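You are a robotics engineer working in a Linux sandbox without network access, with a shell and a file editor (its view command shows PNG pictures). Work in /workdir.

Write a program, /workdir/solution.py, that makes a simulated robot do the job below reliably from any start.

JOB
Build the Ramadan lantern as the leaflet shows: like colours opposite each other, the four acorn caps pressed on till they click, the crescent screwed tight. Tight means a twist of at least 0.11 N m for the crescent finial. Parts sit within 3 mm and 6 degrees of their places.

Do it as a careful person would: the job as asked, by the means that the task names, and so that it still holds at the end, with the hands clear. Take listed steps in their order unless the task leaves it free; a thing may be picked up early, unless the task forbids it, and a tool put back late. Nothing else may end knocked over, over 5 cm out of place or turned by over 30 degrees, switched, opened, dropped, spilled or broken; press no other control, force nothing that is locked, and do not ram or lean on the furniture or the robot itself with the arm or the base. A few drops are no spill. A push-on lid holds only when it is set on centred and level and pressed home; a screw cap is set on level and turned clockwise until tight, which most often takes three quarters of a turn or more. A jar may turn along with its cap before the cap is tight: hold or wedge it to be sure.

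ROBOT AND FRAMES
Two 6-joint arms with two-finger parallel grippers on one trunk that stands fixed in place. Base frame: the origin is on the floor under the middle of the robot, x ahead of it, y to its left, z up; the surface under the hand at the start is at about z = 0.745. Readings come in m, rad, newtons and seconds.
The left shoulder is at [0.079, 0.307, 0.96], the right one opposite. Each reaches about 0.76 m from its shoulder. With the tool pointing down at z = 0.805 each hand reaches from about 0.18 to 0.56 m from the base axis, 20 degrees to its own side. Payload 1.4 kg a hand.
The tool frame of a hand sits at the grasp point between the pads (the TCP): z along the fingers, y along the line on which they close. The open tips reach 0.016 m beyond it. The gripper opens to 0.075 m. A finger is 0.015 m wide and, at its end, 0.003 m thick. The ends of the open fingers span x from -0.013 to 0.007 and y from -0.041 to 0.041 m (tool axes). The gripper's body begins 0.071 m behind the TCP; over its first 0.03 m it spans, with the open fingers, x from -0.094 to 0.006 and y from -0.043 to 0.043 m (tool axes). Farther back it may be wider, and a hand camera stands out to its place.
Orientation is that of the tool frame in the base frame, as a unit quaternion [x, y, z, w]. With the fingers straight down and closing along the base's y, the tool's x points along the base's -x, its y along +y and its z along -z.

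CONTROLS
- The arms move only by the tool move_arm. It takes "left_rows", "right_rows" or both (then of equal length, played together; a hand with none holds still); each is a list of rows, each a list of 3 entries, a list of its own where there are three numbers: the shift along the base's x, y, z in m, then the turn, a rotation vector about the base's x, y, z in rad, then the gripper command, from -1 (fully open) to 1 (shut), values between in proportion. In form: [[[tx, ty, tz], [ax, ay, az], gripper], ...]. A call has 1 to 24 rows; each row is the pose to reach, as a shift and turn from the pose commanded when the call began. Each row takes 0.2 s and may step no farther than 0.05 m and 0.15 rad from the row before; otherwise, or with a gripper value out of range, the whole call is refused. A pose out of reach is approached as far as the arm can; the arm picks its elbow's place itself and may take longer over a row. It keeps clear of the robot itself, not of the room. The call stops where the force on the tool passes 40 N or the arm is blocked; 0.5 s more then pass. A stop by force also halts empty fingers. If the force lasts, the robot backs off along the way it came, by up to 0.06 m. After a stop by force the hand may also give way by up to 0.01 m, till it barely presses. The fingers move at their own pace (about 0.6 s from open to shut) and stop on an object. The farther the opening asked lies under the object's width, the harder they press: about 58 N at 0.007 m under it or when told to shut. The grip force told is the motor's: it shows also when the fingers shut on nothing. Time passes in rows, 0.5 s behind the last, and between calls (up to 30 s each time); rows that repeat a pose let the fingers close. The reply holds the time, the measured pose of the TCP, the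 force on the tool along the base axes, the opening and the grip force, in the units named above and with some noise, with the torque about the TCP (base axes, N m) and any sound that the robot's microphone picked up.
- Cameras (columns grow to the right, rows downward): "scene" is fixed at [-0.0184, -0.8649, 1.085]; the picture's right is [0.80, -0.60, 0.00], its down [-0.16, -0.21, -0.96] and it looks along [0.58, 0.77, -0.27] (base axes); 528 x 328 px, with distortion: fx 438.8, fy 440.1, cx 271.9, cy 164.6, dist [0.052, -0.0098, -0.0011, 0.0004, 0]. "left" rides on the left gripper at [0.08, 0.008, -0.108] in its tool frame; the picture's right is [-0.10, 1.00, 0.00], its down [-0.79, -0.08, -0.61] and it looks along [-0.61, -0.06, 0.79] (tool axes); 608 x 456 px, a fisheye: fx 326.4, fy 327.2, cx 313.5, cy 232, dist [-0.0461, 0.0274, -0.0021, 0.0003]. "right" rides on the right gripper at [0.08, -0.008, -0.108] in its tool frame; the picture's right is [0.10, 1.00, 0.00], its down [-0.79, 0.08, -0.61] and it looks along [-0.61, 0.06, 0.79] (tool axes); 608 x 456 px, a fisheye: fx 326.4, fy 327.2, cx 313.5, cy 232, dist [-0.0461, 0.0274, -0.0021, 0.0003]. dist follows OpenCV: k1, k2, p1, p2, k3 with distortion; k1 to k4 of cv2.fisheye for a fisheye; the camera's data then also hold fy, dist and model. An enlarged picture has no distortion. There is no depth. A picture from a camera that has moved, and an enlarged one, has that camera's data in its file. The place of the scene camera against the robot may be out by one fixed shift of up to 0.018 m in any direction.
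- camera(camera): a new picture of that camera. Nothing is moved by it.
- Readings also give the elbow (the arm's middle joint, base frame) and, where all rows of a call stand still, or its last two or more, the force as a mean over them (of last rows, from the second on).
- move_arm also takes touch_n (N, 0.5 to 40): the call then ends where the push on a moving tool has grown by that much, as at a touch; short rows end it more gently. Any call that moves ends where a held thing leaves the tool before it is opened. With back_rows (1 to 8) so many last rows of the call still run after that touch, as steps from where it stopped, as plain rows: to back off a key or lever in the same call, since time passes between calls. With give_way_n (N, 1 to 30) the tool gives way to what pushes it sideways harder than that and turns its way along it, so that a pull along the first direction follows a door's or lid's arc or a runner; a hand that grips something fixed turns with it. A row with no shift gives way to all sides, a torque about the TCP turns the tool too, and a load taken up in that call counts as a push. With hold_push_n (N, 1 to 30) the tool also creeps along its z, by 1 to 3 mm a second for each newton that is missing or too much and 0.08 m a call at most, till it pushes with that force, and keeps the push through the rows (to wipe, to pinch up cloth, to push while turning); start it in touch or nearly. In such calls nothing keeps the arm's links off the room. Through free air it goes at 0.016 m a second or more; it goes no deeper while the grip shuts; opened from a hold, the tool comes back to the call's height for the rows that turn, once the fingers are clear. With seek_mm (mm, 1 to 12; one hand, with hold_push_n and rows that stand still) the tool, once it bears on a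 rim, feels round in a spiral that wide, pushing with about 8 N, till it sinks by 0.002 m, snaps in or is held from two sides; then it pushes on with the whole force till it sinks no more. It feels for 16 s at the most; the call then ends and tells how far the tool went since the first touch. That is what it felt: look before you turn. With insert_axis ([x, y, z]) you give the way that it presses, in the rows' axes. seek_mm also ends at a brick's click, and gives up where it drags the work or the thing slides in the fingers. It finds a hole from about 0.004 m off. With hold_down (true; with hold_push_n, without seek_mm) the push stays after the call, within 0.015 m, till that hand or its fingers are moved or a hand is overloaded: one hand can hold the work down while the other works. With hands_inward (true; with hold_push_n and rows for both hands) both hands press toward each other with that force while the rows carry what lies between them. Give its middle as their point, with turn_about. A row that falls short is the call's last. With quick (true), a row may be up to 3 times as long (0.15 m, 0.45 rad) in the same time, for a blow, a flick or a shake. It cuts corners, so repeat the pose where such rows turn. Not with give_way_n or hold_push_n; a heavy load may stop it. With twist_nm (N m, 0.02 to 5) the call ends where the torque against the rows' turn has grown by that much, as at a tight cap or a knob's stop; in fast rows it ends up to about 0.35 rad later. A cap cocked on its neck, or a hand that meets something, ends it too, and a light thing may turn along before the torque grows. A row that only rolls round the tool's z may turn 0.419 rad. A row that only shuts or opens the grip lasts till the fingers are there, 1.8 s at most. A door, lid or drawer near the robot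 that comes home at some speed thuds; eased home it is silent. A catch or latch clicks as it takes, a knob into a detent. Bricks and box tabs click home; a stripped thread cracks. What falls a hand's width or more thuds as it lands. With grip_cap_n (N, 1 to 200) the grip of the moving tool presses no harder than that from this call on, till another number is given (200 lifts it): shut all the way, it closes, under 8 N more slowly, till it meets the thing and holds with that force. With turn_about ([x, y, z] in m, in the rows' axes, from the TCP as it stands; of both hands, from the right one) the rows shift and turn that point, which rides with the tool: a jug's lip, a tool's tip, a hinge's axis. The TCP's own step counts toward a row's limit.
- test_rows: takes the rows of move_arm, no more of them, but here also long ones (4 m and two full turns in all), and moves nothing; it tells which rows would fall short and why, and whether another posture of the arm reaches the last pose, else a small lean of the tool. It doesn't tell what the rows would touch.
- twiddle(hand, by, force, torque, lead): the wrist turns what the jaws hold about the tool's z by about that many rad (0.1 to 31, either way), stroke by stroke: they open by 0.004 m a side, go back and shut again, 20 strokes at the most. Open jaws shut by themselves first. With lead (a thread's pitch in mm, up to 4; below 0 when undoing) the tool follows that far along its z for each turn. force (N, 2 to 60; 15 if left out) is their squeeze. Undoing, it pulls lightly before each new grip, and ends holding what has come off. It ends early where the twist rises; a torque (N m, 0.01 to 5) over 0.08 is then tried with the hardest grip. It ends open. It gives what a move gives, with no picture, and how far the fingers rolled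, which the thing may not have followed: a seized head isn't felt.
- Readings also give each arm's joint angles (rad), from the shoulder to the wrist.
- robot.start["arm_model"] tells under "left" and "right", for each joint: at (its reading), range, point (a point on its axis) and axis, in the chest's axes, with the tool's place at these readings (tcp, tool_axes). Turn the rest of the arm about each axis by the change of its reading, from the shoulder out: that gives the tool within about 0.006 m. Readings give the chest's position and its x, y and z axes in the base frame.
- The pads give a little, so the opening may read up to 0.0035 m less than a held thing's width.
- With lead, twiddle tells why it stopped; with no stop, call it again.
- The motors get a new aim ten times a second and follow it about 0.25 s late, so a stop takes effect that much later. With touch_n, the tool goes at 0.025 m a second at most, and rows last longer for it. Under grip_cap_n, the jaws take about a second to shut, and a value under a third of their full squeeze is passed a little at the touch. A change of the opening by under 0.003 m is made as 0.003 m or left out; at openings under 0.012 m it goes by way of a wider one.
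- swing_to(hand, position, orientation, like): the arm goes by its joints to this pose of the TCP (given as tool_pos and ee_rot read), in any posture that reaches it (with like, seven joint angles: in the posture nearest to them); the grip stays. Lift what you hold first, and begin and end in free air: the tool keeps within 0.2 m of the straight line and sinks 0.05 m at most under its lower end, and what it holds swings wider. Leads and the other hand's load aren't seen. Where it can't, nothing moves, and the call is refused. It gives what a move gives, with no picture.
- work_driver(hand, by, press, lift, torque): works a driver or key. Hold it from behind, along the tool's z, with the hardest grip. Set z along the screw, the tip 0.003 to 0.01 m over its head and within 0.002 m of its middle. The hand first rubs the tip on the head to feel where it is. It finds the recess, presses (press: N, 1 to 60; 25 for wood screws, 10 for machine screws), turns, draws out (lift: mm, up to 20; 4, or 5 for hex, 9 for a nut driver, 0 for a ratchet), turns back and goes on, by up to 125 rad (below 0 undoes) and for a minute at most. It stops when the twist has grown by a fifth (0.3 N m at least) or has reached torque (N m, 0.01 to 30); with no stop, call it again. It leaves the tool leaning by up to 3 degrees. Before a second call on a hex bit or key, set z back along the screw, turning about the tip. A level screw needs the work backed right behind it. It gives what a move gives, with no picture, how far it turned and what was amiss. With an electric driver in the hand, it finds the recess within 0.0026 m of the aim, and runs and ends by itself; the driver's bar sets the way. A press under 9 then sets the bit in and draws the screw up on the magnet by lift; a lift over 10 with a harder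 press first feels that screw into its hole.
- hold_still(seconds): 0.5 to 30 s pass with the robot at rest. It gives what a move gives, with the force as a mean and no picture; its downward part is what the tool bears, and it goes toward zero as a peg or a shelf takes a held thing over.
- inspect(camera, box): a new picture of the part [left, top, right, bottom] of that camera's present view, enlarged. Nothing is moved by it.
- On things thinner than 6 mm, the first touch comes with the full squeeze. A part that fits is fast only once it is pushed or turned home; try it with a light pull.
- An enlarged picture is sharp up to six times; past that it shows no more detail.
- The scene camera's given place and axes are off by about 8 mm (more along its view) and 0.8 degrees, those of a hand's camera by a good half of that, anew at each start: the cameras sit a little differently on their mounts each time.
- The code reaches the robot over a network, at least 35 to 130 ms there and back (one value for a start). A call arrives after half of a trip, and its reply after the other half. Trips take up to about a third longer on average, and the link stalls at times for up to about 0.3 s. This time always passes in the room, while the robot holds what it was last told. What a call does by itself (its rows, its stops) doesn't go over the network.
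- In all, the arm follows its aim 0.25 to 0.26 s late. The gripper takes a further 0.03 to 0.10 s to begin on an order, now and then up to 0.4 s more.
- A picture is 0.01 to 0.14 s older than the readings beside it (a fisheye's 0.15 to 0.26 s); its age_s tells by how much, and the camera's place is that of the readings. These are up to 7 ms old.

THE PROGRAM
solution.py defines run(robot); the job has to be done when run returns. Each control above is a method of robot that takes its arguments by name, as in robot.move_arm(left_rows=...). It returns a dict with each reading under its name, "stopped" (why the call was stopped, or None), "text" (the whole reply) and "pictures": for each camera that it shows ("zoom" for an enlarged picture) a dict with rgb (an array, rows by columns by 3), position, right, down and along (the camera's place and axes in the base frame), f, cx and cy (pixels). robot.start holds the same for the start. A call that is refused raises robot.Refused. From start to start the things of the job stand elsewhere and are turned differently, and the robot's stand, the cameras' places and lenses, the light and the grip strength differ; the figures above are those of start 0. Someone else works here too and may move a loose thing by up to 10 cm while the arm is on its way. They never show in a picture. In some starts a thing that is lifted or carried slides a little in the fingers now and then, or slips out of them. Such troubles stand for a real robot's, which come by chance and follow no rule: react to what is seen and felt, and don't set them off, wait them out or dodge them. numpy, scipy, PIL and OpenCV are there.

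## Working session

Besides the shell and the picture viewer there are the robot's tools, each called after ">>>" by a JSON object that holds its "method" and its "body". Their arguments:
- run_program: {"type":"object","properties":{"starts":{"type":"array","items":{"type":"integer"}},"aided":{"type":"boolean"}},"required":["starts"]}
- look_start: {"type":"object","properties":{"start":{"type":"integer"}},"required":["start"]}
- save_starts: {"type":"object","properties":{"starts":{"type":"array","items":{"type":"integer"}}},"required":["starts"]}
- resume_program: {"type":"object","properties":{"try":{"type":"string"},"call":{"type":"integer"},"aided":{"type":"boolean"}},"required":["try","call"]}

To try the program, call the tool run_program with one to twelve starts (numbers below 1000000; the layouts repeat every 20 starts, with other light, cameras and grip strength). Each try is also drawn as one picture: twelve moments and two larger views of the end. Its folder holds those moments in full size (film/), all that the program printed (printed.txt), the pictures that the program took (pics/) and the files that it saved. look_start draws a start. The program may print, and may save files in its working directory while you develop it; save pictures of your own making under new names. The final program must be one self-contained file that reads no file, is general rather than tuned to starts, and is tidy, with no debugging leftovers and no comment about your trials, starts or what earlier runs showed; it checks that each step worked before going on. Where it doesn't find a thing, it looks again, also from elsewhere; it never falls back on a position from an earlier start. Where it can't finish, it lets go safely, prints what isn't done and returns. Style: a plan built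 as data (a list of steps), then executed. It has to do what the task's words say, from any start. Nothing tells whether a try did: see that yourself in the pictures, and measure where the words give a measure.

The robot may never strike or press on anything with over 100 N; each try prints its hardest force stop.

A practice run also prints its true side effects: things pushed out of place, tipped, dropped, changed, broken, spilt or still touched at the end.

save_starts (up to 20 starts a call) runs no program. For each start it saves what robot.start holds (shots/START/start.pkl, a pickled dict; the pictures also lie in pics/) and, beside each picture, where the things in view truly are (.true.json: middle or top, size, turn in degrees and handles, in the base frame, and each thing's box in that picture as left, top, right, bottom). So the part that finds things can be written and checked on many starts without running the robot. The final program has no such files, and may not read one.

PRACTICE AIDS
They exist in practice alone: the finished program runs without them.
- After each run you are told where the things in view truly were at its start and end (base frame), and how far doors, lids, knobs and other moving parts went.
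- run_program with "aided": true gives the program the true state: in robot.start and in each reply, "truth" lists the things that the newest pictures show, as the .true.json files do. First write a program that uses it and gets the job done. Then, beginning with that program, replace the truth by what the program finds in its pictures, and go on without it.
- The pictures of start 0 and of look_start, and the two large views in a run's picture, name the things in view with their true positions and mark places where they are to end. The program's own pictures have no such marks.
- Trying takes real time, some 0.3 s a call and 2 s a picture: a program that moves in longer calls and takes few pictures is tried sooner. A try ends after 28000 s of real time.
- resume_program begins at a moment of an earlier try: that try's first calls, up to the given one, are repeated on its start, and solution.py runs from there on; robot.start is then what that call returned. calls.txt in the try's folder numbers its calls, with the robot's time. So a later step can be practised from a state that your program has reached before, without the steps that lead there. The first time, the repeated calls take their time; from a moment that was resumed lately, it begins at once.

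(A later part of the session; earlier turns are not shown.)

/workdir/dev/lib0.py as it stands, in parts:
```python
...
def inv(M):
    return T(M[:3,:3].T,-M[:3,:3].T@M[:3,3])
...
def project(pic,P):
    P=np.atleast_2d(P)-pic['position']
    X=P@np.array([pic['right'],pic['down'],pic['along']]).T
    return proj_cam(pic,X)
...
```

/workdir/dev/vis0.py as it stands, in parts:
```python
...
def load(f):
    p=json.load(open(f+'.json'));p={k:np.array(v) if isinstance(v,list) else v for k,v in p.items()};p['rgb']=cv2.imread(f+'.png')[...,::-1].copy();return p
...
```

View /tmp/m.png

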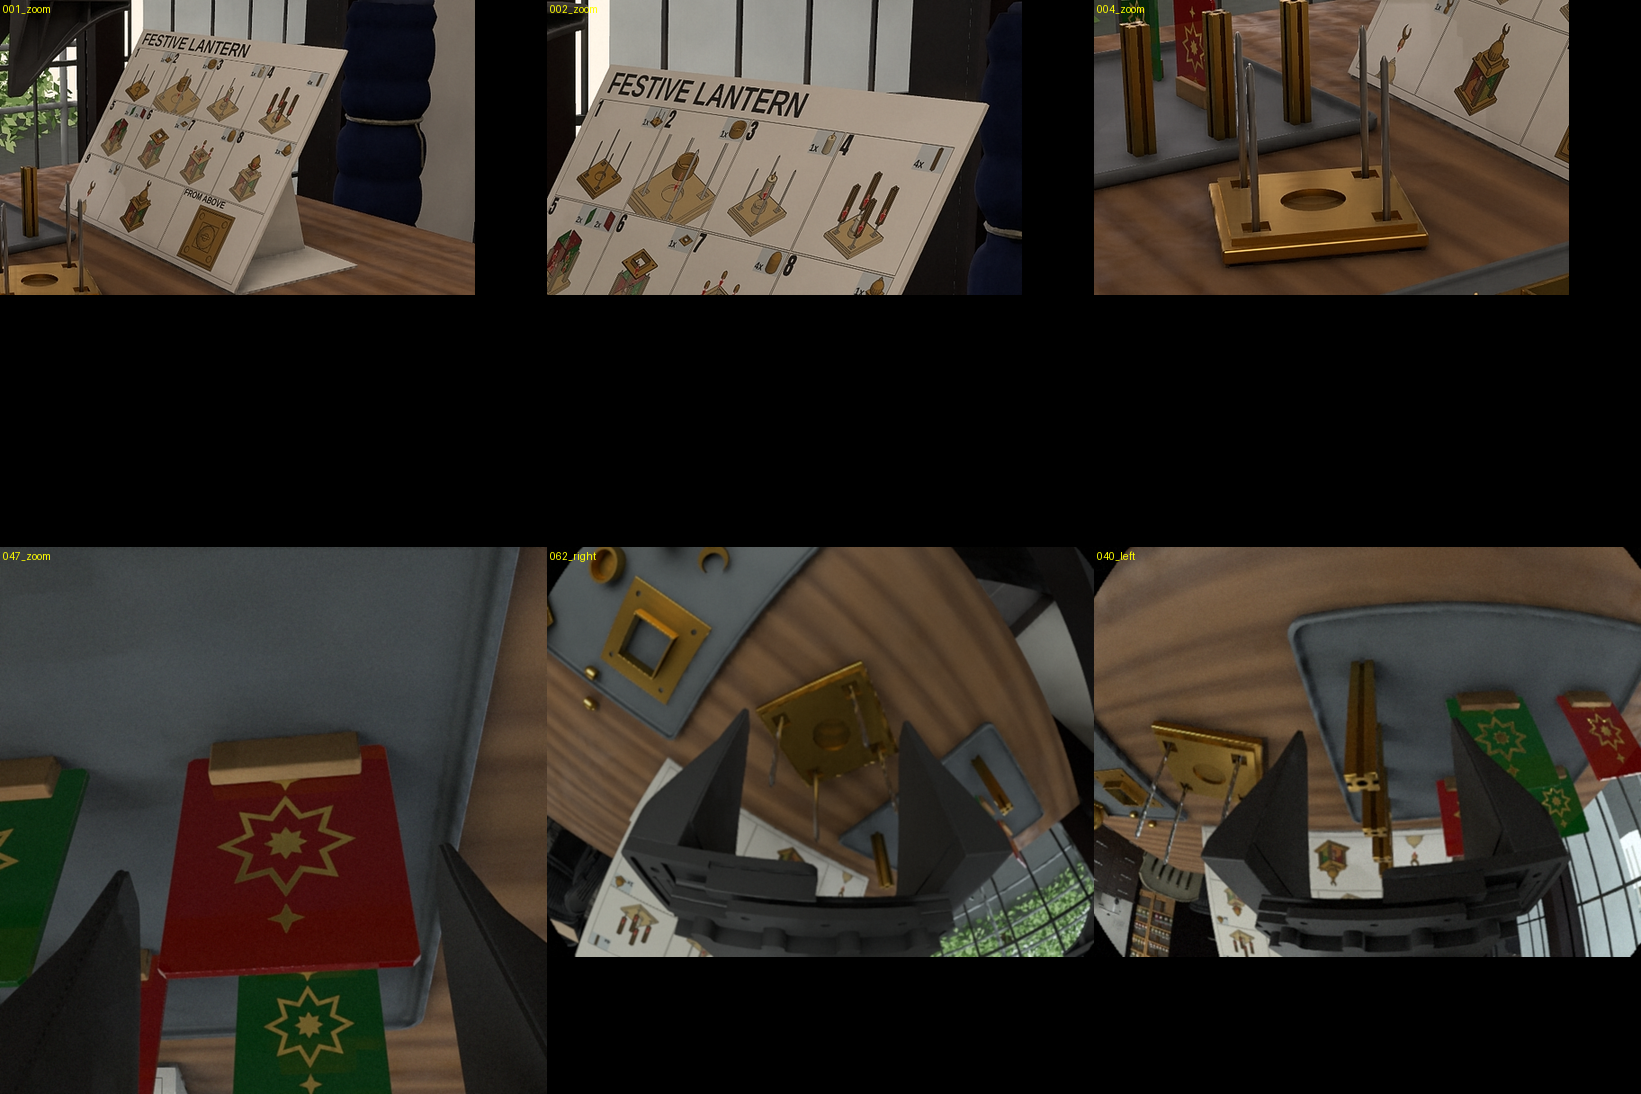

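```bash
mkdir -p /workdir/src; cd /workdir
cat > src/00_head.py <<'EOF'
"""Builds the Ramadan lantern with both arms, guided by the hand cameras.

The job is the list PLAN at the end of this file. Poses are 4 x 4 matrices in metres; the sizes of
the parts and of the gripper are written in millimetres. A part's frame has its origin in the middle
of its underside and z upward, as the part sits in the finished lantern.
"""
import itertools
from dataclasses import dataclass, field

import cv2
import numpy as np
from scipy import ndimage
from scipy.spatial import ConvexHull
from scipy.spatial.transform import Rotation

MM = 1e-3
DEG = np.pi / 180
TABLE_Z = 0.745
X, Y, Z = range(3)


class Trouble(Exception):
    """A step did not come out as it should."""


# ---------------------------------------------------------------------------- geometry

def unit(vectors):
    vectors = np.asarray(vectors, float)
    return vectors / (np.linalg.norm(vectors, axis=-1, keepdims=True) + 1e-12)


def shift(x=0.0, y=0.0, z=0.0):
    """Pose(s) that only translate."""
    offset = np.stack(np.broadcast_arrays(x, y, z), -1)
    pose = np.tile(np.eye(4), offset.shape[:-1] + (1, 1))
    pose[..., :3, 3] = offset
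    return pose


def turn(axis, angle):
    """Pose(s) that only rotate, about a coordinate axis."""
    angle = np.asarray(angle, float)
    i, j = (axis + 1) % 3, (axis + 2) % 3
    pose = np.tile(np.eye(4), angle.shape + (1, 1))
    pose[..., i, i] = pose[..., j, j] = np.cos(angle)
    pose[..., j, i] = np.sin(angle)
    pose[..., i, j] = -np.sin(angle)
    return pose


def inverse(pose):
    return np.linalg.inv(pose)


def apply(pose, points):
    return points @ pose[:3, :3].T + pose[:3, 3]


def nudged(pose, change):
    """The pose shifted by change[:3] and turned about its own origin by change[3:], in outer axes."""
    result = pose.copy()
    result[:3, 3] += change[:3]
    result[:3, :3] = Rotation.from_rotvec(change[3:]).as_matrix() @ pose[:3, :3]
    return result


def difference(pose, origin):
    """The change(s) that nudge origin into pose."""
    spin = pose[..., :3, :3] @ np.swapaxes(origin[..., :3, :3], -1, -2)
    return np.concatenate([pose[..., :3, 3] - origin[..., :3, 3], Rotation.from_matrix(spin).as_rotvec()], -1)


def between(start, end, count):
    """Evenly spaced poses on the straight way from start (left out) to end."""
    change = difference(end, start)
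    return np.array([nudged(start, change * i / count) for i in range(1, count + 1)])


def tool_frame(heading, tilt=0.0, lean=0.0):
    """Tool orientation(s): fingers down, tilted toward the heading; the camera is on the side opposite to it."""
    return turn(Z, heading) @ turn(X, lean) @ turn(Y, np.pi - np.asarray(tilt))


def yaw_of(pose):
    return np.arctan2(pose[1, 0], pose[0, 0])


def wrapped(angle, period=2 * np.pi):
    return (angle + period / 2) % period - period / 2
EOF
cat > src/10_kin.py <<'EOF'
# ---------------------------------------------------------------------------- kinematics

SHOULDER_X, SHOULDER_Y, SHOULDER_Z = 0.06, 0.3, 0.96
JOINT_AXES = (Z, Y, Y, Y, X, Z)
LINKS = ((0.02, 0, 0), (0, 0, 0.264), (-0.06, 0, 0.245), (0, 0, 0.074), (0, 0, 0), (0.044, 0, 0.1663))
JOINT_LOW = np.array([-1.9, -1.536, 0.035, -1.536, -1.536, -2.06])
JOINT_HIGH = np.array([1.9, 2.06, 3.05, 1.536, 1.536, 2.06])
JOINT_MIDDLE = np.array([0.0, 0.5, 1.5, 1.0, 0.0, 0.0])
JOINT_STIFFNESS = np.array([80.0, 80.0, 80.0, 40.0, 10.0, 10.0])
LINK_MASSES = ((1, 1.25, (0, 0, 0.132)), (2, 0.9, (-0.05, 0, 0.125)), (3, 0.45, (0, 0, 0.055)),
               (4, 0.35, (0, 0, 0.005)), (5, 0.6, (0.015, 0, 0.075)))


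def joint_frames(joints):
    """The frames behind each of the six joints, and the tool's, relative to the shoulder."""
    frames, pose = [], np.eye(4)
    for index, (axis, link) in enumerate(zip(JOINT_AXES, LINKS)):
        frames.append(pose @ turn(axis, joints[..., index]))
        pose = frames[-1] @ shift(*link)
    return frames + [pose]


def solve_joints(tool):
    """Joint angles for tool pose(s) relative to the shoulder; NaN where the arm is too short."""
    wrist = (tool @ shift(*-np.array(LINKS[5])))[..., :3, 3]
    swing = np.arctan2(wrist[..., 1], wrist[..., 0])
    local = turn(Z, -swing) @ tool
    pitch = np.arctan2(local[..., 0, 2], local[..., 2, 2]) % (2 * np.pi)
    out = np.hypot(wrist[..., 0], wrist[..., 1]) - LINKS[0][0] - LINKS[3][2] * np.sin(pitch)
    up = wrist[..., 2] - LINKS[3][2] * np.cos(pitch)
    upper, fore = LINKS[1][2], np.linalg.norm(LINKS[2])
    cosine = (out ** 2 + up ** 2 - upper ** 2 - fore ** 2) / (2 * upper * fore)
    bend = np.arccos(np.where(np.abs(cosine) < 1, cosine, np.nan))
    lift = np.arctan2(out, up) - np.arctan2(fore * np.sin(bend), upper + fore * np.cos(bend))
    elbow = bend - np.arctan2(LINKS[2][0], LINKS[2][2])
    return np.stack([swing, lift, elbow, pitch - lift - elbow, -np.arcsin(local[..., 1, 2].clip(-1, 1)),
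                     np.arctan2(local[..., 1, 0], local[..., 1, 1])], -1)


def joint_room(joints):
    """How far (rad) postures are from a joint limit or a stretched elbow; negative if out of reach."""
    room = np.minimum(joints - JOINT_LOW, JOINT_HIGH - joints).min(-1)
    return np.nan_to_num(np.minimum(room, 0.5 * (joints[..., 2] - 0.55)), nan=-1.0)


def gravity_torques(joints):
    frames = joint_frames(joints)
    torques = np.zeros(joints.shape)
    for link, mass, centre in LINK_MASSES:
        place = (frames[link] @ shift(*centre))[..., :3, 3]
        for j in range(link + 1):
            lever, axis = place - frames[j][..., :3, 3], frames[j][..., :3, JOINT_AXES[j]]
            torques[..., j] += 9.81 * mass * (axis[..., 0] * lever[..., 1] - axis[..., 1] * lever[..., 0])
    return torques


class ArmModel:
    """Where the tool and its camera truly are, given the motors' readings.

    The rows of `errors` are the joints' zero offsets, gain errors, play and sag under torque, the
    misplacement of the arm's stand and that of the camera on the hand.
    """
    USUAL = np.array([[0.0] * 6, [0.0] * 6, [0.003] * 6, [0.001] * 6, [0.0] * 6, [0.0] * 6])
    SPREAD = np.array([[0.035] * 6, [0.004] * 6, [0.002] * 6, [0.002] * 6,
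                       [0.006] * 3 + [0.02] * 3, [0.003] * 3 + [0.006] * 3])
    PLAY_TORQUE = 0.2

    def __init__(self, shoulder, nominal_mount, errors=USUAL):
        self.shoulder, self.nominal_mount, self.errors = shoulder, nominal_mount, errors
        self.stand = nudged(shoulder, errors[4])
        self.mount = nudged(nominal_mount, errors[5])

    def with_errors(self, errors):
        return ArmModel(self.shoulder, self.nominal_mount, errors)

    def joint_errors(self, joints, strain=0.0):
        offset, gain, play, sag = self.errors[:4]
        torque = gravity_torques(joints) + JOINT_STIFFNESS * strain
        return offset + gain * (joints - JOINT_MIDDLE) - play * np.tanh(torque / self.PLAY_TORQUE) - sag * torque

    def tool(self, joints, strain=0.0):
        """The true tool pose; strain is the commanded joint angles less the measured ones."""
        return self.stand @ joint_frames(joints + self.joint_errors(joints, strain))[-1]

    def joints(self, tool):
        """The readings at which the tool truly has the given pose(s)."""
        true = solve_joints(inverse(self.stand) @ tool)
        return true - self.joint_errors(true - self.errors[0])
EOF
cat > build.py <<'EOF'
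import glob,sys
text='\n\n'.join(open(f).read().rstrip('\n')+'\n' for f in sorted(glob.glob('/workdir/src/*.py')))
open('/workdir/dev/core.py','w').write(text)
if sys.argv[1:]==['final']: open('/workdir/solution.py','w').write(text)
EOF
python3 build.py
cat > /tmp/a1.py <<'EOF'
import sys; sys.path.insert(0,'/workdir/dev')
from core import *
import pickle, lib0
np.set_printoptions(precision=3,suppress=True,linewidth=160)
def ju(r,h):
    s=1 if h=='right' else -1;q=np.array(r[h+'_joint angles']);return np.array([s*q[0],q[1],q[3],q[4],s*(q[5]-np.pi/2),s*q[6]])
# stiffness from wrench vs strain
for s in (0,8):
  L=pickle.load(open(f'runs/006_start{s}/log.pkl','rb'))
  for h in ('right','left'):
    sh=shift(SHOULDER_X,SHOULDER_Y*(1 if h=='left' else -1),SHOULDER_Z);S=[];Tq=[];err=[]
    for e in L:
        if e[0]!='pic' or e[1]!=h: continue
        u=ju(e[3],h);fr=joint_frames(u);err.append((sh@fr[-1])[:3,3]-e[3][h+'_tool_pos']);assert np.abs(solve_joints(fr[-1])-u).max()<1e-6
        c=solve_joints(inverse(sh)@e[2]);F=np.array(e[3][h+'_ft_force']);Mo=np.array(e[3][h+'_moment'])
        Tq.append([f[:3,a]@(Mo+np.cross(fr[-1][:3,3]-f[:3,3],F)) for f,a in zip(fr,JOINT_AXES)]);S.append(c-u)
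    S=np.array(S);Tq=np.array(Tq)
    print(s,h,np.abs(err).max(),[np.polyfit(S[:,j],Tq[:,j],1).round(2).tolist() for j in range(6)],np.array([np.corrcoef(S[:,j],Tq[:,j])[0,1] for j in range(6)]))
print(gravity_torques(np.array([0,.5,1.4,1.0,0.2,0.5])))
EOF
export OMP_NUM_THREADS=1 OPENBLAS_NUM_THREADS=1; python3 /tmp/a1.py
```

```text
Traceback (most recent call last):
  File "/tmp/a1.py", line 13, in <module>
    if e[0]!='pic' or e[1]!=h: continue
       ~^^^
KeyError: 0
```

```bash
cd /workdir; python3 - <<'EOF'
import pickle
L=pickle.load(open('runs/006_start0/log.pkl','rb'))
print(type(L),len(L)); 
for e in (L if isinstance(L,list) else list(L.values()))[:3]: print(type(e), list(e.keys()) if isinstance(e,dict) else (e[0],len(e)))
D=pickle.load(open('/tmp/basefits.pkl','rb')); print(len(D),[type(x) for x in D[0]],[type(x) for x in D[0][0]])
EOF
sed -i "s/if e\[0\]!='pic'/if isinstance(e,dict) or e[0]!='pic'/" /tmp/a1.py; python3 /tmp/a1.py
```

```text
<class 'tuple'> 2Traceback (most recent call last):
  File "<stdin>", line 4, in <module>
AttributeError: 'tuple' object has no attribute 'values'
Traceback (most recent call last):
  File "/tmp/a1.py", line 18, in <module>
    print(s,h,np.abs(err).max(),[np.polyfit(S[:,j],Tq[:,j],1).round(2).tolist() for j in range(6)],np.array([np.corrcoef(S[:,j],Tq[:,j])[0,1] for j in range(6)]))
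              ~~~~~~~~~~~~~~~^^
ValueError: zero-size array to reduction operation maximum which has no identity
```

```bash
cd /workdir; python3 - <<'EOF'
import pickle
L=pickle.load(open('runs/006_start0/log.pkl','rb'))
print([type(x) for x in L])
D=pickle.load(open('/tmp/basefits.pkl','rb')); print(len(D),[type(x) for x in D[0]],[type(x) for x in D[0][0]])
EOF
sed -i "s/log.pkl','rb'))/log.pkl','rb'));L=[x for x in L if isinstance(x,list)][0]/" /tmp/a1.py; python3 /tmp/a1.py
```

```text
[<class 'dict'>, <class 'list'>]
104 [<class 'tuple'>, <class 'dict'>, <class 'numpy.ndarray'>, <class 'numpy.float64'>, <class 'numpy.ndarray'>] [<class 'int'>, <class 'str'>, <class 'numpy.ndarray'>, <class 'dict'>, <class 'numpy.ndarray'>]
0 right 0.0008405608665257719 [[-13.77, -0.01], [31.95, 0.25], [-114.52, 0.14], [99.84, 0.28], [0.56, 0.02], [-1.95, -0.03]] [-0.147  0.783 -0.81   0.723  0.037 -0.08 ]
0 left 0.0007307154290283613 [[-40.19, -0.19], [44.32, 0.38], [-119.5, 0.25], [96.22, 0.26], [6.9, 0.01], [-6.29, -0.0]] [-0.362  0.743 -0.687  0.64   0.319 -0.263]
8 right 0.0005173301067790126 [[-0.52, 0.14], [0.46, 0.11], [-1.16, 0.28], [1.28, 0.55], [0.1, 0.02], [0.02, 0.0]] [-0.214  0.256 -0.33   0.322  0.167  0.093]
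8 left 0.0006718537981281747 [[-25.12, -0.05], [30.04, -0.05], [-99.2, -0.31], [83.11, -0.06], [-0.28, 0.0], [-3.97, -0.02]] [-0.317  0.665 -0.806  0.691 -0.023 -0.283]
[ 0.    -8.527 -4.895 -0.257  0.048 -0.005]
```

```bash
cd /workdir; cat > src/20_shapes.py <<'EOF'
# ---------------------------------------------------------------------------- shapes

class Shape:
    """A rigid thing as the cameras see it (creases and round outlines) and as it takes up room (convex blocks)."""

    def __init__(self, spacing=2.0):
        self.spacing = spacing
        self.creases = np.zeros((0, 12))   # point, direction, the normals of the two faces
        self.rounds = np.zeros((0, 6))     # centre of a circle about z, radius, the surface normal (outward, up)
        self.blocks = []                   # the face planes of each block
        self.corners = np.zeros((0, 3))
        self._skin = None

    def crease(self, start, end, normal, other):
        start, end = np.array(start, float), np.array(end, float)
        count = max(1, round(np.linalg.norm(end - start) / self.spacing))
        points = start + np.outer((np.arange(count) + 0.5) / count, end - start)
        rest = np.tile(np.r_[unit(end - start), unit(normal), unit(other)], (count, 1))
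        self.creases = np.vstack([self.creases, np.c_[points * MM, rest]])
        return self

    def outline(self, polygon, z, up=1):
        """A closed line drawn on a level face."""
        for a, b in zip(polygon, np.roll(polygon, -1, 0)):
            self.crease([*a, z], [*b, z], [0, 0, up], [0, 0, up])
        return self

    def circle(self, radius, z, up=1, centre=(0, 0), rim=False):
        """A circle on a level face; a rim is also seen from the side."""
        count = max(12, int(2 * np.pi * radius / self.spacing))
        angle = np.arange(count) * 2 * np.pi / count
        out = np.c_[np.cos(angle), np.sin(angle), 0 * angle]
        face = np.tile([0.0, 0.0, up], (count, 1))
        rows = np.c_[(radius * out + [*centre, z]) * MM, np.cross([0, 0, 1], out), out if rim else face, face]
        self.creases = np.vstack([self.creases, rows])
        return self

    def block(self, points):
        points = np.array(points, float) * MM
        hull = ConvexHull(points)
        self.blocks.append(np.unique(hull.equations.round(7), axis=0))
        self.corners = np.vstack([self.corners, points[hull.vertices]])
        return self

    def slab(self, polygon, low, high):
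        return self.block([[*point, z] for point in polygon for z in (low, high)])

    def prism(self, polygon, low, high, convex=True):
        """An upright prism over a polygon that runs counterclockwise."""
        polygon = np.array(polygon, float)
        following = np.roll(polygon, -1, 0)
        sides = unit([[dy, -dx, 0] for dx, dy in following - polygon])
        for i, (a, b) in enumerate(zip(polygon, following)):
            self.crease([*a, high], [*b, high], sides[i], [0, 0, 1])
            self.crease([*a, low], [*b, low], sides[i], [0, 0, -1])
            if sides[i] @ sides[i - 1] < 0.85:
                self.crease([*a, low], [*a, high], sides[i], sides[i - 1])
        return self.slab(polygon, low, high) if convex else self

    def turned(self, profile, centre=(0, 0)):
        """A convex body of revolution; the profile lists (radius, z) from the bottom up."""
        profile = np.array(profile, float)
        for a, b in zip(profile, profile[1:]):
            count = max(1, round(np.linalg.norm(b - a) / self.spacing))
            along = unit(b - a)
            for radius, z in a + np.outer((np.arange(count) + 0.5) / count, b - a):
                row = [centre[0] * MM, centre[1] * MM, z * MM, radius * MM, along[1], -along[0]]
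                self.rounds = np.vstack([self.rounds, row])
        return self.block([[*point, z] for radius, z in profile for point in ring(radius, 12) + centre])

    def add(self, other, pose=np.eye(4)):
        """Takes in another shape; its round parts have to stay upright."""
        creases = other.creases.reshape(-1, 4, 3) @ pose[:3, :3].T
        creases[:, 0] += pose[:3, 3]
        self.creases = np.vstack([self.creases, creases.reshape(-1, 12)])
        self.rounds = np.vstack([self.rounds, np.c_[apply(pose, other.rounds[:, :3]), other.rounds[:, 3:]]])
        self.blocks += [planes @ inverse(pose) for planes in other.blocks]
        self.corners = np.vstack([self.corners, apply(pose, other.corners)])
        return self

    def distance(self, points):
        """A lower bound of each point's distance from the shape; negative inside."""
        return np.min([(points @ planes[:, :3].T + planes[:, 3]).max(-1) for planes in self.blocks], axis=0)

    def hides(self, points, eye):
        """Which of the points the shape hides from the eye."""
        hidden = np.zeros(len(points), bool)
        for planes in self.blocks:
            height = points @ planes[:, :3].T + planes[:, 3] + 0.3 * MM
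            climb = (eye - points) @ planes[:, :3].T
            crossing = -height / np.where(climb == 0, 1e-12, climb)
            hidden |= np.where(climb < 0, crossing, 0).max(1).clip(0) < np.where(climb >= 0, crossing, 1).min(1).clip(max=1)
        return hidden

    def edges(self, eye):
        """What an eye sees of the edges: rows of point, direction, outward normal and whether on the outline."""
        rows = self.creases
        view = eye - rows[:, :3]
        first, second = (view * rows[:, 6:9]).sum(1), (view * rows[:, 9:12]).sum(1)
        found = [np.c_[rows[:, :6], rows[:, 6:9] + rows[:, 9:12], first * second < 0][(first > 0) | (second > 0)]]
        rows = self.rounds
        view = eye - rows[:, :3]
        cosine = (rows[:, 3] * rows[:, 4] - view[:, 2] * rows[:, 5]) / (np.hypot(*view[:, :2].T) * rows[:, 4] + 1e-12)
        grazed = np.abs(cosine) < 0.97
        rows, view, cosine = rows[grazed], view[grazed], cosine[grazed]
        for side in (1, -1):
            angle = np.arctan2(view[:, 1], view[:, 0]) + side * np.arccos(cosine)
            out = np.c_[np.cos(angle), np.sin(angle), 0 * angle]
            points, normals = rows[:, :3] + rows[:, 3:4] * out, rows[:, 4:5] * out + rows[:, 5:6] * [0, 0, 1]
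            found.append(np.c_[points, unit(np.cross(normals, eye - points)), normals, np.ones(len(rows))])
        found = np.vstack(found)
        return found[~self.hides(found[:, :3], eye)]

    @property
    def skin(self):
        """Points spread over the surface, a few millimetres apart."""
        if self._skin is None:
            low, high = self.corners.min(0), self.corners.max(0)
            step = max(2.5 * MM, (high - low).max() / 35)
            grid = np.stack(np.meshgrid(*[np.linspace(a, b, int((b - a) / step) + 2) for a, b in zip(low, high)]), -1)
            found = [self.corners, self.creases[:, :3]]
            for planes in self.blocks:
                heights = grid.reshape(-1, 3) @ planes[:, :3].T + planes[:, 3]
                near = np.abs(heights.max(1)) < 0.6 * step
                points = grid.reshape(-1, 3)[near] - heights[near].max(1)[:, None] * planes[heights[near].argmax(1), :3]
                found.append(points[(points @ planes[:, :3].T + planes[:, 3]).max(1) < 0.1 * MM])
            points = np.vstack(found)
            self._skin = points[np.unique((points / (2.5 * MM)).round(), axis=0, return_index=True)[1]]
        return self._skin


def square(half, centre=(0, 0)):
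    return half * np.array([[1, 1], [-1, 1], [-1, -1], [1, -1]]) + centre


def rectangle(x0, x1, y0, y1):
    return np.array([[x1, y1], [x0, y1], [x0, y0], [x1, y0]], float)


def ring(radius, count):
    angle = np.arange(count) * 2 * np.pi / count
    return radius * np.c_[np.cos(angle), np.sin(angle)]


def quarter_turns(points):
    """The plane points and their copies a quarter, a half and three quarters of a turn on."""
    return [np.array(points, float) @ turn(Z, k * np.pi / 2)[:2, :2].T for k in range(4)]


ROD_OFFSET = 40.0
ROD_TIP = 119.0
BASE_TOP = 17.0


def base_shape(foot=61.4, step=56.0, low=4.0, ledge=11.0, top=BASE_TOP, recess=20.5, socket=8.25, rod=2.4, cone=115.0):
    shape = Shape(2.5).prism(square(foot), low, ledge).prism(square(step), ledge, top).circle(recess, top)
    for centre in square(ROD_OFFSET):
        shape.outline(square(socket, centre), top)
        shape.turned([(rod, top), (rod, cone), (0.7, ROD_TIP)], centre).circle(0.7, ROD_TIP, centre=centre, rim=True)
    return shape


def holder_shape(outer=20.0, inner=16.3, height=18.0):
    shape = Shape().turned([(outer, 0), (outer, height)])
    return shape.circle(outer, height, rim=True).circle(outer, 0, -1, rim=True).circle(inner, height)


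def candle_shape(radius=15.0, height=46.0, flame=4.0, belly=52.0):
    shape = Shape().turned([(radius, 0), (radius, height)]).turned([(2, height), (flame, belly), (0.4, 62)])
    return shape.circle(radius, height, rim=True).circle(radius, 0, -1, rim=True)


def pillar_shape(half=8.0, groove=2.2, core=4.7, bore=2.9):
    section = np.vstack(quarter_turns([(half, -groove), (core, -groove), (core, groove), (half, groove), (half, half)]))
    shape = Shape().prism(section, 0, 95, convex=False).slab(square(core), 0, 95).circle(bore, 95).circle(bore, 0, -1)
    for post in quarter_turns(rectangle(groove, half, groove, half)):
        shape.slab(post, 0, 95)
    return shape


def pane_shape(half=34.5, height=89.0, cut=1.5):
    face = [(half, cut), (half, height - cut), (half - cut, height), (cut - half, height),
            (-half, height - cut), (-half, cut), (cut - half, 0), (half - cut, 0)]
    return Shape(2.5).add(Shape(2.5).prism(face, -1.5, 1.5), turn(X, np.pi / 2))


def top_shape(half=54.0, thick=2.5, collar=27.8, mouth=26.0, hole=2.8):
    shape = Shape(2.5).prism(square(half), 0, thick, convex=False).prism(square(collar), thick, 16, convex=False)
    shape.outline(square(mouth), 16)
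    for side in quarter_turns(rectangle(mouth, half, -half, half)):
        shape.slab(side, 0, thick)
    for wall in quarter_turns(rectangle(mouth, collar, -collar, collar)):
        shape.slab(wall, 0, 16)
    for centre in square(ROD_OFFSET):
        shape.circle(hole, thick, centre=centre).circle(hole, 0, -1, centre)
    return shape


def cap_shape(r0=7.2, r1=7.4, r2=7.4, r3=6.8, r4=4.8, length=19.0, hole=3.4):
    shape = Shape(1.0).turned([(r0, 0), (r1, 5), (r2, 9), (r3, 13), (r4, 16), (0.6, length)])
    return shape.circle(r0, 0, -1, rim=True).circle(hole, 0, -1)


def dome_shape(plug=24.7, under=8.5, flange=29.0, over=10.0, r0=19.0, r1=23.6, r2=25.4, r3=26.0, r4=24.3, r5=21.7,
               r6=18.3, r7=13.6, r8=9.5, neck=7.2, seat=65.0):
    shape = Shape().prism(square(plug), 0, under).prism(square(flange), under, over)
    shape.turned([(r0, over), (r1, 15), (r2, 21), (r3, 27), (r4, 33), (r5, 39), (r6, 45), (r7, 50), (r8, 54)])
    shape.turned([(r8, 54), (neck, seat)]).circle(neck, seat, rim=True)
    return shape.turned([(2.5, seat), (2.5, 72), (1.8, 73)]).circle(1.8, 73, rim=True)


def crescent_shape(hub=9.0, hub_top=14.0, waist=3.5, cone_top=23.0, middle=35.0, outer=15.0, bite=40.0, inner=11.0,
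                   thick=2.5, hole=3.3):
    shape = Shape(1.2).turned([(hub, 0), (hub, hub_top), (waist, cone_top)])
    shape.circle(hub, 0, -1, rim=True).circle(hub, hub_top, rim=True).circle(hole, 0, -1)
    apart = bite - middle
    rise = (outer ** 2 - inner ** 2 + apart ** 2) / (2 * apart)
    horn = np.sqrt(outer ** 2 - rise ** 2)
    back, hollow = [np.c_[radius * np.sin(angles), centre - radius * np.cos(angles)] for radius, centre, angles in (
        (outer, middle, np.linspace(-1, 1, 25) * np.arctan2(horn, -rise)),
        (inner, bite, np.linspace(-1, 1, 25) * np.arctan2(horn, apart - rise)))]
    moon = Shape(1.2).prism(np.vstack([back, hollow[-2:0:-1]]), -thick, thick, convex=False)
    for i in range(0, 24, 3):
        moon.slab(np.vstack([back[i:i + 4], hollow[[i, i + 3]]]), -thick, thick)
    return shape.add(moon, turn(X, np.pi / 2))


FULL_GAP = 75 * MM
FINGER_SECTIONS = ((16, -6, 3), (-2, -22, 6), (-24, -42, 11), (-42, -62, 19), (-54, -94, 22), (-63, -94, 22))


def finger_shape(side):
    """One finger with its pad at y = 0, from the sections (z, far edge in x, thickness)."""
    shape = Shape()
    for low, high in ((0, 3), (2, 4), (3, 6)):
        shape.block([(x, side * y, z) for z, far, thick in FINGER_SECTIONS[low:high] for x in (6, far) for y in (0, thick)])
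    return shape


def palm_shape():
    """The finger rail, the motor, the wrist and the camera on its bracket."""
    shape = Shape().slab(rectangle(-94, 6, -43, 43), -88, -63).slab(ring(33, 12) + (-44, 0), -200, -88)
    shape.slab(rectangle(-20, 75, -25, 25), -135, -108)
    return shape.slab(rectangle(60, 112, -30, 30), -145, -93)


FINGERS = {side: finger_shape(side) for side in (1, -1)}
PALM = palm_shape()


def gripper_shape(gap, camera=True):
    shape = Shape()
    for side, finger in FINGERS.items():
        shape.add(finger, shift(y=side * gap / 2))
    shape.add(PALM)
    if not camera:
        del shape.blocks[-2:]
    return shape
EOF
cat > src/30_vision.py <<'EOF'
# ---------------------------------------------------------------------------- pictures

def camera_pose(shot):
    pose = shift(*shot["position"])
    pose[:3, :3] = Rotation.from_matrix(np.array([shot["right"], shot["down"], shot["along"]]).T).as_matrix()
    return pose


class Picture:
    """One picture of a hand camera, with the state of its arm."""

    def __init__(self, shot, arm, joints, strain, gap):
        self.shot, self.joints, self.strain = shot, joints, strain
        self.rgb = np.asarray(shot["rgb"])
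        self.gripper = gripper_shape(gap, camera=False)
        self._features = None
        self.place(arm)

    def place(self, model):
        self.tool = model.tool(self.joints, self.strain)
        self.camera = self.tool @ model.mount

    @property
    def features(self):
        """Log brightness, redness and yellowness, which the strength of the light leaves alone."""
        if self._features is None:
            logs = np.log(cv2.GaussianBlur(self.rgb.astype(np.float32), (0, 0), 0.8) + 12)
            self._features = np.dstack([logs.mean(2), 1.5 * (logs[..., 0] - logs[..., 1]), 1.5 * (logs[..., 1] - logs[..., 2])])
        return self._features

    def project(self, points):
        """Pixels of world points; far outside the picture for points that are not in front of the lens."""
        local = apply(inverse(self.camera), points)
        across, depth = local[..., :2], local[..., 2]
        if self.shot.get("model") == "fisheye":
            radius = np.linalg.norm(across, axis=-1) + 1e-12
            angle = np.arctan2(radius, depth).clip(max=1.5)
            scale = angle * np.polyval([*self.shot["dist"][3::-1], 1], angle ** 2) / radius
        else:
            scale = 1 / np.maximum(depth, 1e-4)
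        focal = self.shot["f"], self.shot.get("fy", self.shot["f"])
        return across * scale[..., None] * focal + (self.shot["cx"], self.shot["cy"])

    def contains(self, pixels, margin=3):
        return ((pixels > margin) & (pixels < np.array(self.rgb.shape[1::-1]) - 1 - margin)).all(-1)

    def edges(self, shape, pose, others=()):
        """The shape's visible edge points: in the world, in pixels, their outward normals there, and outline flags."""
        eye = self.camera[:3, 3]
        rows = shape.edges(apply(inverse(pose), eye))
        points = apply(pose, rows[:, :3])
        pixels = self.project(points)
        seen = self.contains(pixels)
        for other, place in [(self.gripper, self.tool), *others]:
            local = inverse(place)
            seen[seen] = ~other.hides(apply(local, points[seen]), apply(local, eye))
        rows, points, pixels = rows[seen], points[seen], pixels[seen]
        along, outward = [self.project(points + 1e-4 * rows[:, i:i + 3] @ pose[:3, :3].T) - pixels for i in (3, 6)]
        normals = unit(along[:, ::-1] * [1, -1])
        normals *= np.where((normals * outward).sum(1) < 0, -1, 1)[:, None]
        return points, pixels, normals, rows[:, 9] > 0

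    def slopes(self, points, normals, pivot):
        """How far each edge point moves along its normal (pixels) as the thing is nudged about the pivot."""
        pixels = self.project(points)
        by_shift = np.stack([((self.project(points + 1e-5 * axis) - pixels) * normals).sum(1) for axis in np.eye(3)], 1) / 1e-5
        return np.c_[by_shift, np.cross(points - pivot, by_shift)]

    def contrasts(self, pixels, normals, reach):
        """The steps of the features along each normal, from -reach to reach pixels."""
        line = pixels[:, None] + np.arange(-reach - 1, reach + 2)[:, None] * normals[:, None]
        total = 0
        for aside in range(-2, 3):
            grid = (line + aside * normals[:, None, ::-1] * [1, -1]).astype(np.float32)
            total = total + cv2.remap(self.features, grid, None, cv2.INTER_LINEAR, borderMode=cv2.BORDER_REPLICATE)
        return (total[:, 2:] - total[:, :-2]) / 10


@dataclass
class Fit:
    """A shape's pose as fitted to a picture; quality is about the share of its edges that were found."""
    pose: np.ndarray
    quality: float = 0.0
    information: np.ndarray = field(default_factory=lambda: np.zeros((6, 6)))
    covariance: np.ndarray = field(default_factory=lambda: np.eye(6))
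    count: int = 0


def spread(across, up, tip, yaw):
    """The square root of a pose's covariance, from millimetres and degrees."""
    return np.diag([across * MM, across * MM, up * MM, tip * DEG, tip * DEG, yaw * DEG])


def edge_peaks(contrasts):
    """Places and weights of the candidate edges along each search line."""
    strength = np.linalg.norm(contrasts, axis=2)
    before, middle, after = strength[:, :-2], strength[:, 1:-1], strength[:, 2:]
    peak = np.where((middle > before) & (middle >= after), middle, 0)
    reach = peak.shape[1] // 2
    places = np.arange(-reach, reach + 1) + (peak > 0) * 0.5 * (before - after) / np.minimum(before - 2 * middle + after, -1e-9)
    return places, peak ** 2 / (peak ** 2 + 0.03 ** 2) * peak / (peak.max(1, keepdims=True) + 1e-9)


def search_edges(weights, slopes, offset, scale, random):
    """The change of pose, in units of its spread, that lays most of the edges on edges of the picture."""
    reach = weights.shape[1] // 2
    guesses = np.vstack([np.zeros(6), random.normal(size=(3000, 6)) * scale])
    blur = max(1.5, scale * np.sqrt((slopes ** 2).sum(1).mean()) / 4)
    keep = random.permutation(len(slopes))[:400]
    weights, slopes = weights[keep], slopes[keep]
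    while True:
        table = ndimage.gaussian_filter1d(ndimage.maximum_filter1d(weights, int(blur) | 1, axis=1), blur / 2, axis=1)
        table -= table.mean(1, keepdims=True)
        table[:, [0, -1]] = 0
        columns = (np.rint(guesses @ slopes.T) + reach).clip(0, 2 * reach).astype(int)
        scores = table[np.arange(len(table)), columns].mean(1) - 0.002 * ((guesses + offset) ** 2).sum(1)
        best = guesses[np.argsort(-scores)[:60]]
        if blur <= 1.5:
            return best[0]
        blur = max(1.5, 0.7 * blur)
        root = np.linalg.cholesky(np.linalg.inv(1.5 * slopes.T @ slopes / len(slopes) / blur ** 2 + np.eye(6) / (0.4 * scale) ** 2))
        guesses = np.vstack([best, np.repeat(best, 25, 0) + random.normal(size=(1500, 6)) @ root.T])


def fit_shape(picture, shape, guess, root, others=(), scales=(1.0, 0.25, 0, 0)):
    """Fits the shape's edges to the picture; root is the square root of the guess's covariance."""
    random = np.random.default_rng(0)
    pose = guess
    for scale in scales:
        points, pixels, normals, _ = picture.edges(shape, pose, others)
        if len(points) < 12:
            return Fit(guess)
        raw = picture.slopes(points, normals, pose[:3, 3])
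        slopes = raw @ root
        offset = np.linalg.solve(root, difference(pose, guess))
        reach = int(np.clip(3 * scale * np.sqrt((slopes ** 2).sum(1).mean()), 6, 90))
        places, weights = edge_peaks(picture.contrasts(pixels, normals, reach + 1))
        change = search_edges(weights, slopes, offset, scale, random) if scale else np.zeros(6)
        for width in (3, 2.5, 2, 2, 1.5, 1.5) if scale else (2, 1.5, 1.5, 1.2, 1.2):
            misses = places - (slopes @ change)[:, None]
            votes = weights * np.exp(-0.5 * (misses / width) ** 2)
            support = votes.sum(1)
            trust = support / (support + 0.15) / 4
            miss = (votes * misses).sum(1) / (support + 1e-9)
            normal = (slopes.T * trust) @ slopes + np.eye(6)
            change = change + np.linalg.solve(normal, slopes.T @ (trust * miss) - change - offset)
        pose = nudged(pose, root @ change)
    return Fit(pose, support.mean(), (raw.T * trust) @ raw, root @ np.linalg.inv(normal) @ root.T, len(points))
EOF
cat > src/40_arm.py <<'EOF'
# ---------------------------------------------------------------------------- arms

FRICTION_BAND = np.array([6, 17, -12, 10, 11, 9]) * 1e-3
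ROWS_PER_CALL = 24


class Arm:
    """One arm with its camera. It is commanded by joint angles and steered by true poses of the tool."""

    def __init__(self, robot, name):
        self.robot, self.name = robot, name
        self.side = 1 if name == "right" else -1
        self.shoulder = shift(SHOULDER_X, -self.side * SHOULDER_Y, SHOULDER_Z)
        self.note(robot.start)
        self.lens = robot.start["pictures"][name]
        self.model = ArmModel(self.shoulder, inverse(self.nominal(self.joints)) @ camera_pose(self.lens))
        self.command = self.joints
        self.gap = FULL_GAP
        self.bias = np.zeros(6)

    def nominal(self, joints):
        """The tool pose as the robot itself reckons it."""
        return self.shoulder @ joint_frames(joints)[-1]

    def note(self, reply):
        """Keeps a reply's readings; the tool's position makes the rounded joint angles finer."""
        q = reply[f"{self.name}_joint angles"]
        joints = np.array([self.side * q[0], q[1], q[3], q[4], self.side * (q[5] - np.pi / 2), self.side * q[6]])
        places = self.nominal(joints + np.vstack([np.zeros(6), 1e-5 * np.eye(6)]))[:, :3, 3]
        slopes = (places[1:] - places[0]).T / 1e-5
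        miss = reply[f"{self.name}_tool_pos"] - places[0]
        self.joints = joints + slopes.T @ np.linalg.solve(slopes @ slopes.T + 0.1 * np.eye(3), miss)
        self.width = reply[f"{self.name}_grip_width"]
        self.reply = reply

    @property
    def tool(self):
        return self.model.tool(self.joints, self.command - self.joints)

    @property
    def aim(self):
        """The pose at which the tool is meant to be."""
        return self.model.tool(self.command + self.bias)

    def take_command(self):
        """Makes the robot's commanded pose a known one, at the arm's present posture."""
        pose = self.nominal(self.joints)
        self.command = self.joints
        self.note(self.robot.swing_to(hand=self.name, position=pose[:3, 3].tolist(),
                                      orientation=Rotation.from_matrix(pose[:3, :3]).as_quat().tolist()))

    def play(self, commands, **options):
        """Sends joint commands, one a row. Returns why the robot stopped, or None."""
        grip = float(np.clip(1 - 2 * self.gap / FULL_GAP, -1, 1))
        for first in range(0, len(commands), ROWS_PER_CALL):
            batch = np.array(commands[first:first + ROWS_PER_CALL])
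            changes = difference(self.nominal(batch), self.nominal(self.command))
            rows = [[change[:3].tolist(), change[3:].tolist(), grip] for change in changes]
            self.note(self.robot.move_arm(**{f"{self.name}_rows": rows}, **options))
            self.command = self.joints if self.reply["stopped"] else batch[-1]
            if self.reply["stopped"]:
                return self.reply["stopped"]
        return None

    def paced(self, postures, speed=1.0):
        """Commands along the postures, as far apart as a row allows, easing in and out."""
        corners = np.vstack([self.command, postures])
        fine = np.vstack([corners[:1]] + [np.linspace(a, b, 13)[1:] for a, b in zip(corners, corners[1:])])
        poses = self.nominal(fine)
        steps = difference(poses[1:], poses[:-1])
        effort = np.maximum(np.linalg.norm(steps[:, :3], axis=1) / 0.044, np.linalg.norm(steps[:, 3:], axis=1) / 0.13)
        done = np.r_[0, np.cumsum(effort / speed + 1e-9)]
        shares = np.r_[0.5, np.ones(max(0, int(np.ceil(done[-1] - 1.2)))), 0.5, 0.2]
        marks = np.cumsum(shares) / shares.sum() * done[-1]
        return np.stack([np.interp(marks, done, fine[:, j]) for j in range(6)], 1)

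    def travel(self, postures, speed=1.0):
        """A brisk move through free air."""
        stop = self.play(self.paced(np.atleast_2d(postures) - self.bias, speed))
        if stop:
            raise Trouble(f"the {self.name} arm was stopped: {stop}")

    def look(self, points=None):
        """A picture; given world points, an enlarged one of the part of the view that holds them."""
        if points is None:
            shot = self.robot.camera(camera=self.name)["pictures"][self.name]
        else:
            pixels = Picture(self.lens, self.model, self.joints, 0.0, self.gap).project(points)
            size = np.array(self.lens["rgb"].shape[1::-1])
            low, high = pixels.min(0).clip(0, size), pixels.max(0).clip(0, size)
            half = np.clip((high - low).max() / 2, 60, 200)
            centre = ((low + high) / 2).clip(half, size - half)
            box = np.r_[centre - half, centre + half].astype(int).tolist()
            shot = self.robot.inspect(camera=self.name, box=box)["pictures"]["zoom"]
        joints = solve_joints(inverse(self.shoulder) @ camera_pose(shot) @ inverse(self.model.nominal_mount))
        return Picture(shot, self.model, joints, self.command - joints, self.width)

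    def viewpoint(self, target, distance, heading, tilt, lean=0.0, above=10 * DEG):
        """Tool pose(s) that show the target at that distance and that angle above the middle of the picture."""
        frame = tool_frame(heading, tilt, lean)
        sight = self.model.mount @ turn(X, above) @ shift(z=distance)
        return shift(*target) @ frame @ shift(*-np.moveaxis(sight[..., :3, 3], -1, 0))

    def bearing(self, point):
        """The direction from the shoulder to a point."""
        return np.arctan2(point[1] - self.shoulder[1, 3], point[0] - self.shoulder[0, 3])
EOF
python3 build.py
cat > dev/dv.py <<'EOF'
"""dev helpers"""
import sys; sys.path.insert(0,'/workdir/dev')
from core import *
import core, pickle, json, time, glob
np.set_printoptions(precision=3,suppress=True,linewidth=170)
def bright(rgb,g=0.7): return (255*(rgb/255.)**g).astype(np.uint8)
def draw(pic,items,k=1,others=(),crop=None,size=400):
    """items: [(shape,pose)] ; crop=True -> crop round first item"""
    allp=[pic.edges(s,p,others)[1] for s,p in items]
    im=bright(pic.rgb);o=np.zeros(2)
    if crop and len(allp[0]):
        lo,hi=allp[0].min(0),allp[0].max(0);h=int((hi-lo).max()/2*1.15+6);c=((lo+hi)/2).astype(int)
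        im=cv2.getRectSubPix(im,(2*h+1,2*h+1),(float(c[0]),float(c[1])));o=c-h;k=size/(2*h+1)
    im=cv2.resize(im,None,fx=k,fy=k,interpolation=cv2.INTER_CUBIC)
    for j,uv in enumerate(allp):
        for p in uv: cv2.circle(im,tuple(np.rint(((p-o+.5)*k-.5)*16).astype(int).tolist()),10,[(0,255,255),(255,0,255),(0,255,0)][j%3],-1,cv2.LINE_AA,4)
    return im
def label(im,t):
    im=np.ascontiguousarray(im);cv2.putText(im,t,(3,14),cv2.FONT_HERSHEY_SIMPLEX,0.45,(255,255,0),1,cv2.LINE_AA);return im
def sheet(ims,cols=3,scale=1,out='/tmp/m.png'):
    ims=[cv2.resize(i,None,fx=scale,fy=scale,interpolation=cv2.INTER_AREA) for i in ims]
    h=max(i.shape[0] for i in ims);w=max(i.shape[1] for i in ims);W=np.zeros((h*((len(ims)+cols-1)//cols),w*cols,3),np.uint8)
    for j,i in enumerate(ims): W[j//cols*h:j//cols*h+i.shape[0],j%cols*w:j%cols*w+i.shape[1]]=i
    cv2.imwrite(out,W[...,::-1])
def true_things(s):
    out={}
    for c in ('scene','left','right'):
        for t in json.load(open(f'/workdir/shots/{s%20}/pics/000_{c}.true.json'))['things']: out[(t['name'],tuple(t['centre']))]=t
    return list(out.values())
def true_pose(t): return shift(t['centre'][0],t['centre'][1],t['foot_top_z'][0])@turn(Z,t['yaw']*DEG)
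class FakeRobot:
    def __init__(s,n): s.start=pickle.load(open(f'/workdir/shots/{n}/start.pkl','rb'))
EOF
cat > /tmp/a2.py <<'EOF'
import sys; sys.path.insert(0,'/workdir/dev')
from dv import *
L=pickle.load(open('runs/009_start8/log.pkl','rb'));L=L if isinstance(L,list) else [x for x in L if isinstance(x,list)][0]
r=FakeRobot(8);ims=[]
for e in L:
    if e[0]!='pic': continue
    a=Arm(r,e[1]);a.note(e[3]);p=Picture(e[4],a.model,a.joints,0,a.width)
    if e[4].get('model')!='fisheye': continue
    yy,xx=np.mgrid[0:456,0:608];im=bright(p.rgb,.5)
    for side in (1,-1):
        pts=apply(p.tool@shift(y=side*a.width/2),FINGERS[side].corners)
        for q in p.project(pts): cv2.circle(im,tuple(q.astype(int).tolist()),2,(255,0,0),-1)
    for q in p.project(apply(p.tool,PALM.corners[:8])): cv2.circle(im,tuple(q.astype(int).tolist()),2,(0,255,0),-1)
    ims.append(im)
print(len(ims));sheet(ims[:6],3,.9)
t=time.time()
for f in (base_shape,holder_shape,candle_shape,pillar_shape,pane_shape,top_shape,cap_shape,dome_shape,crescent_shape):
    s=f();print(f.__name__,len(s.creases),len(s.rounds),len(s.blocks),len(s.skin),round(time.time()-t,2))
EOF
rm -f /tmp/m.png; python3 /tmp/a2.py
```

```text
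6
base_shape 983 164 6 4859 0.06
holder_shape 175 9 1 802 0.06
candle_shape 94 31 2 1132 0.07
pillar_shape 1080 0 5 1390 0.07
pane_shape 256 0 1 2268 0.07
top_shape 724 0 8 2736 0.08
cap_shape 66 22 1 146 0.08
dome_shape 486 35 5 3070 0.11
crescent_shape 359 21 9 465 0.12
```

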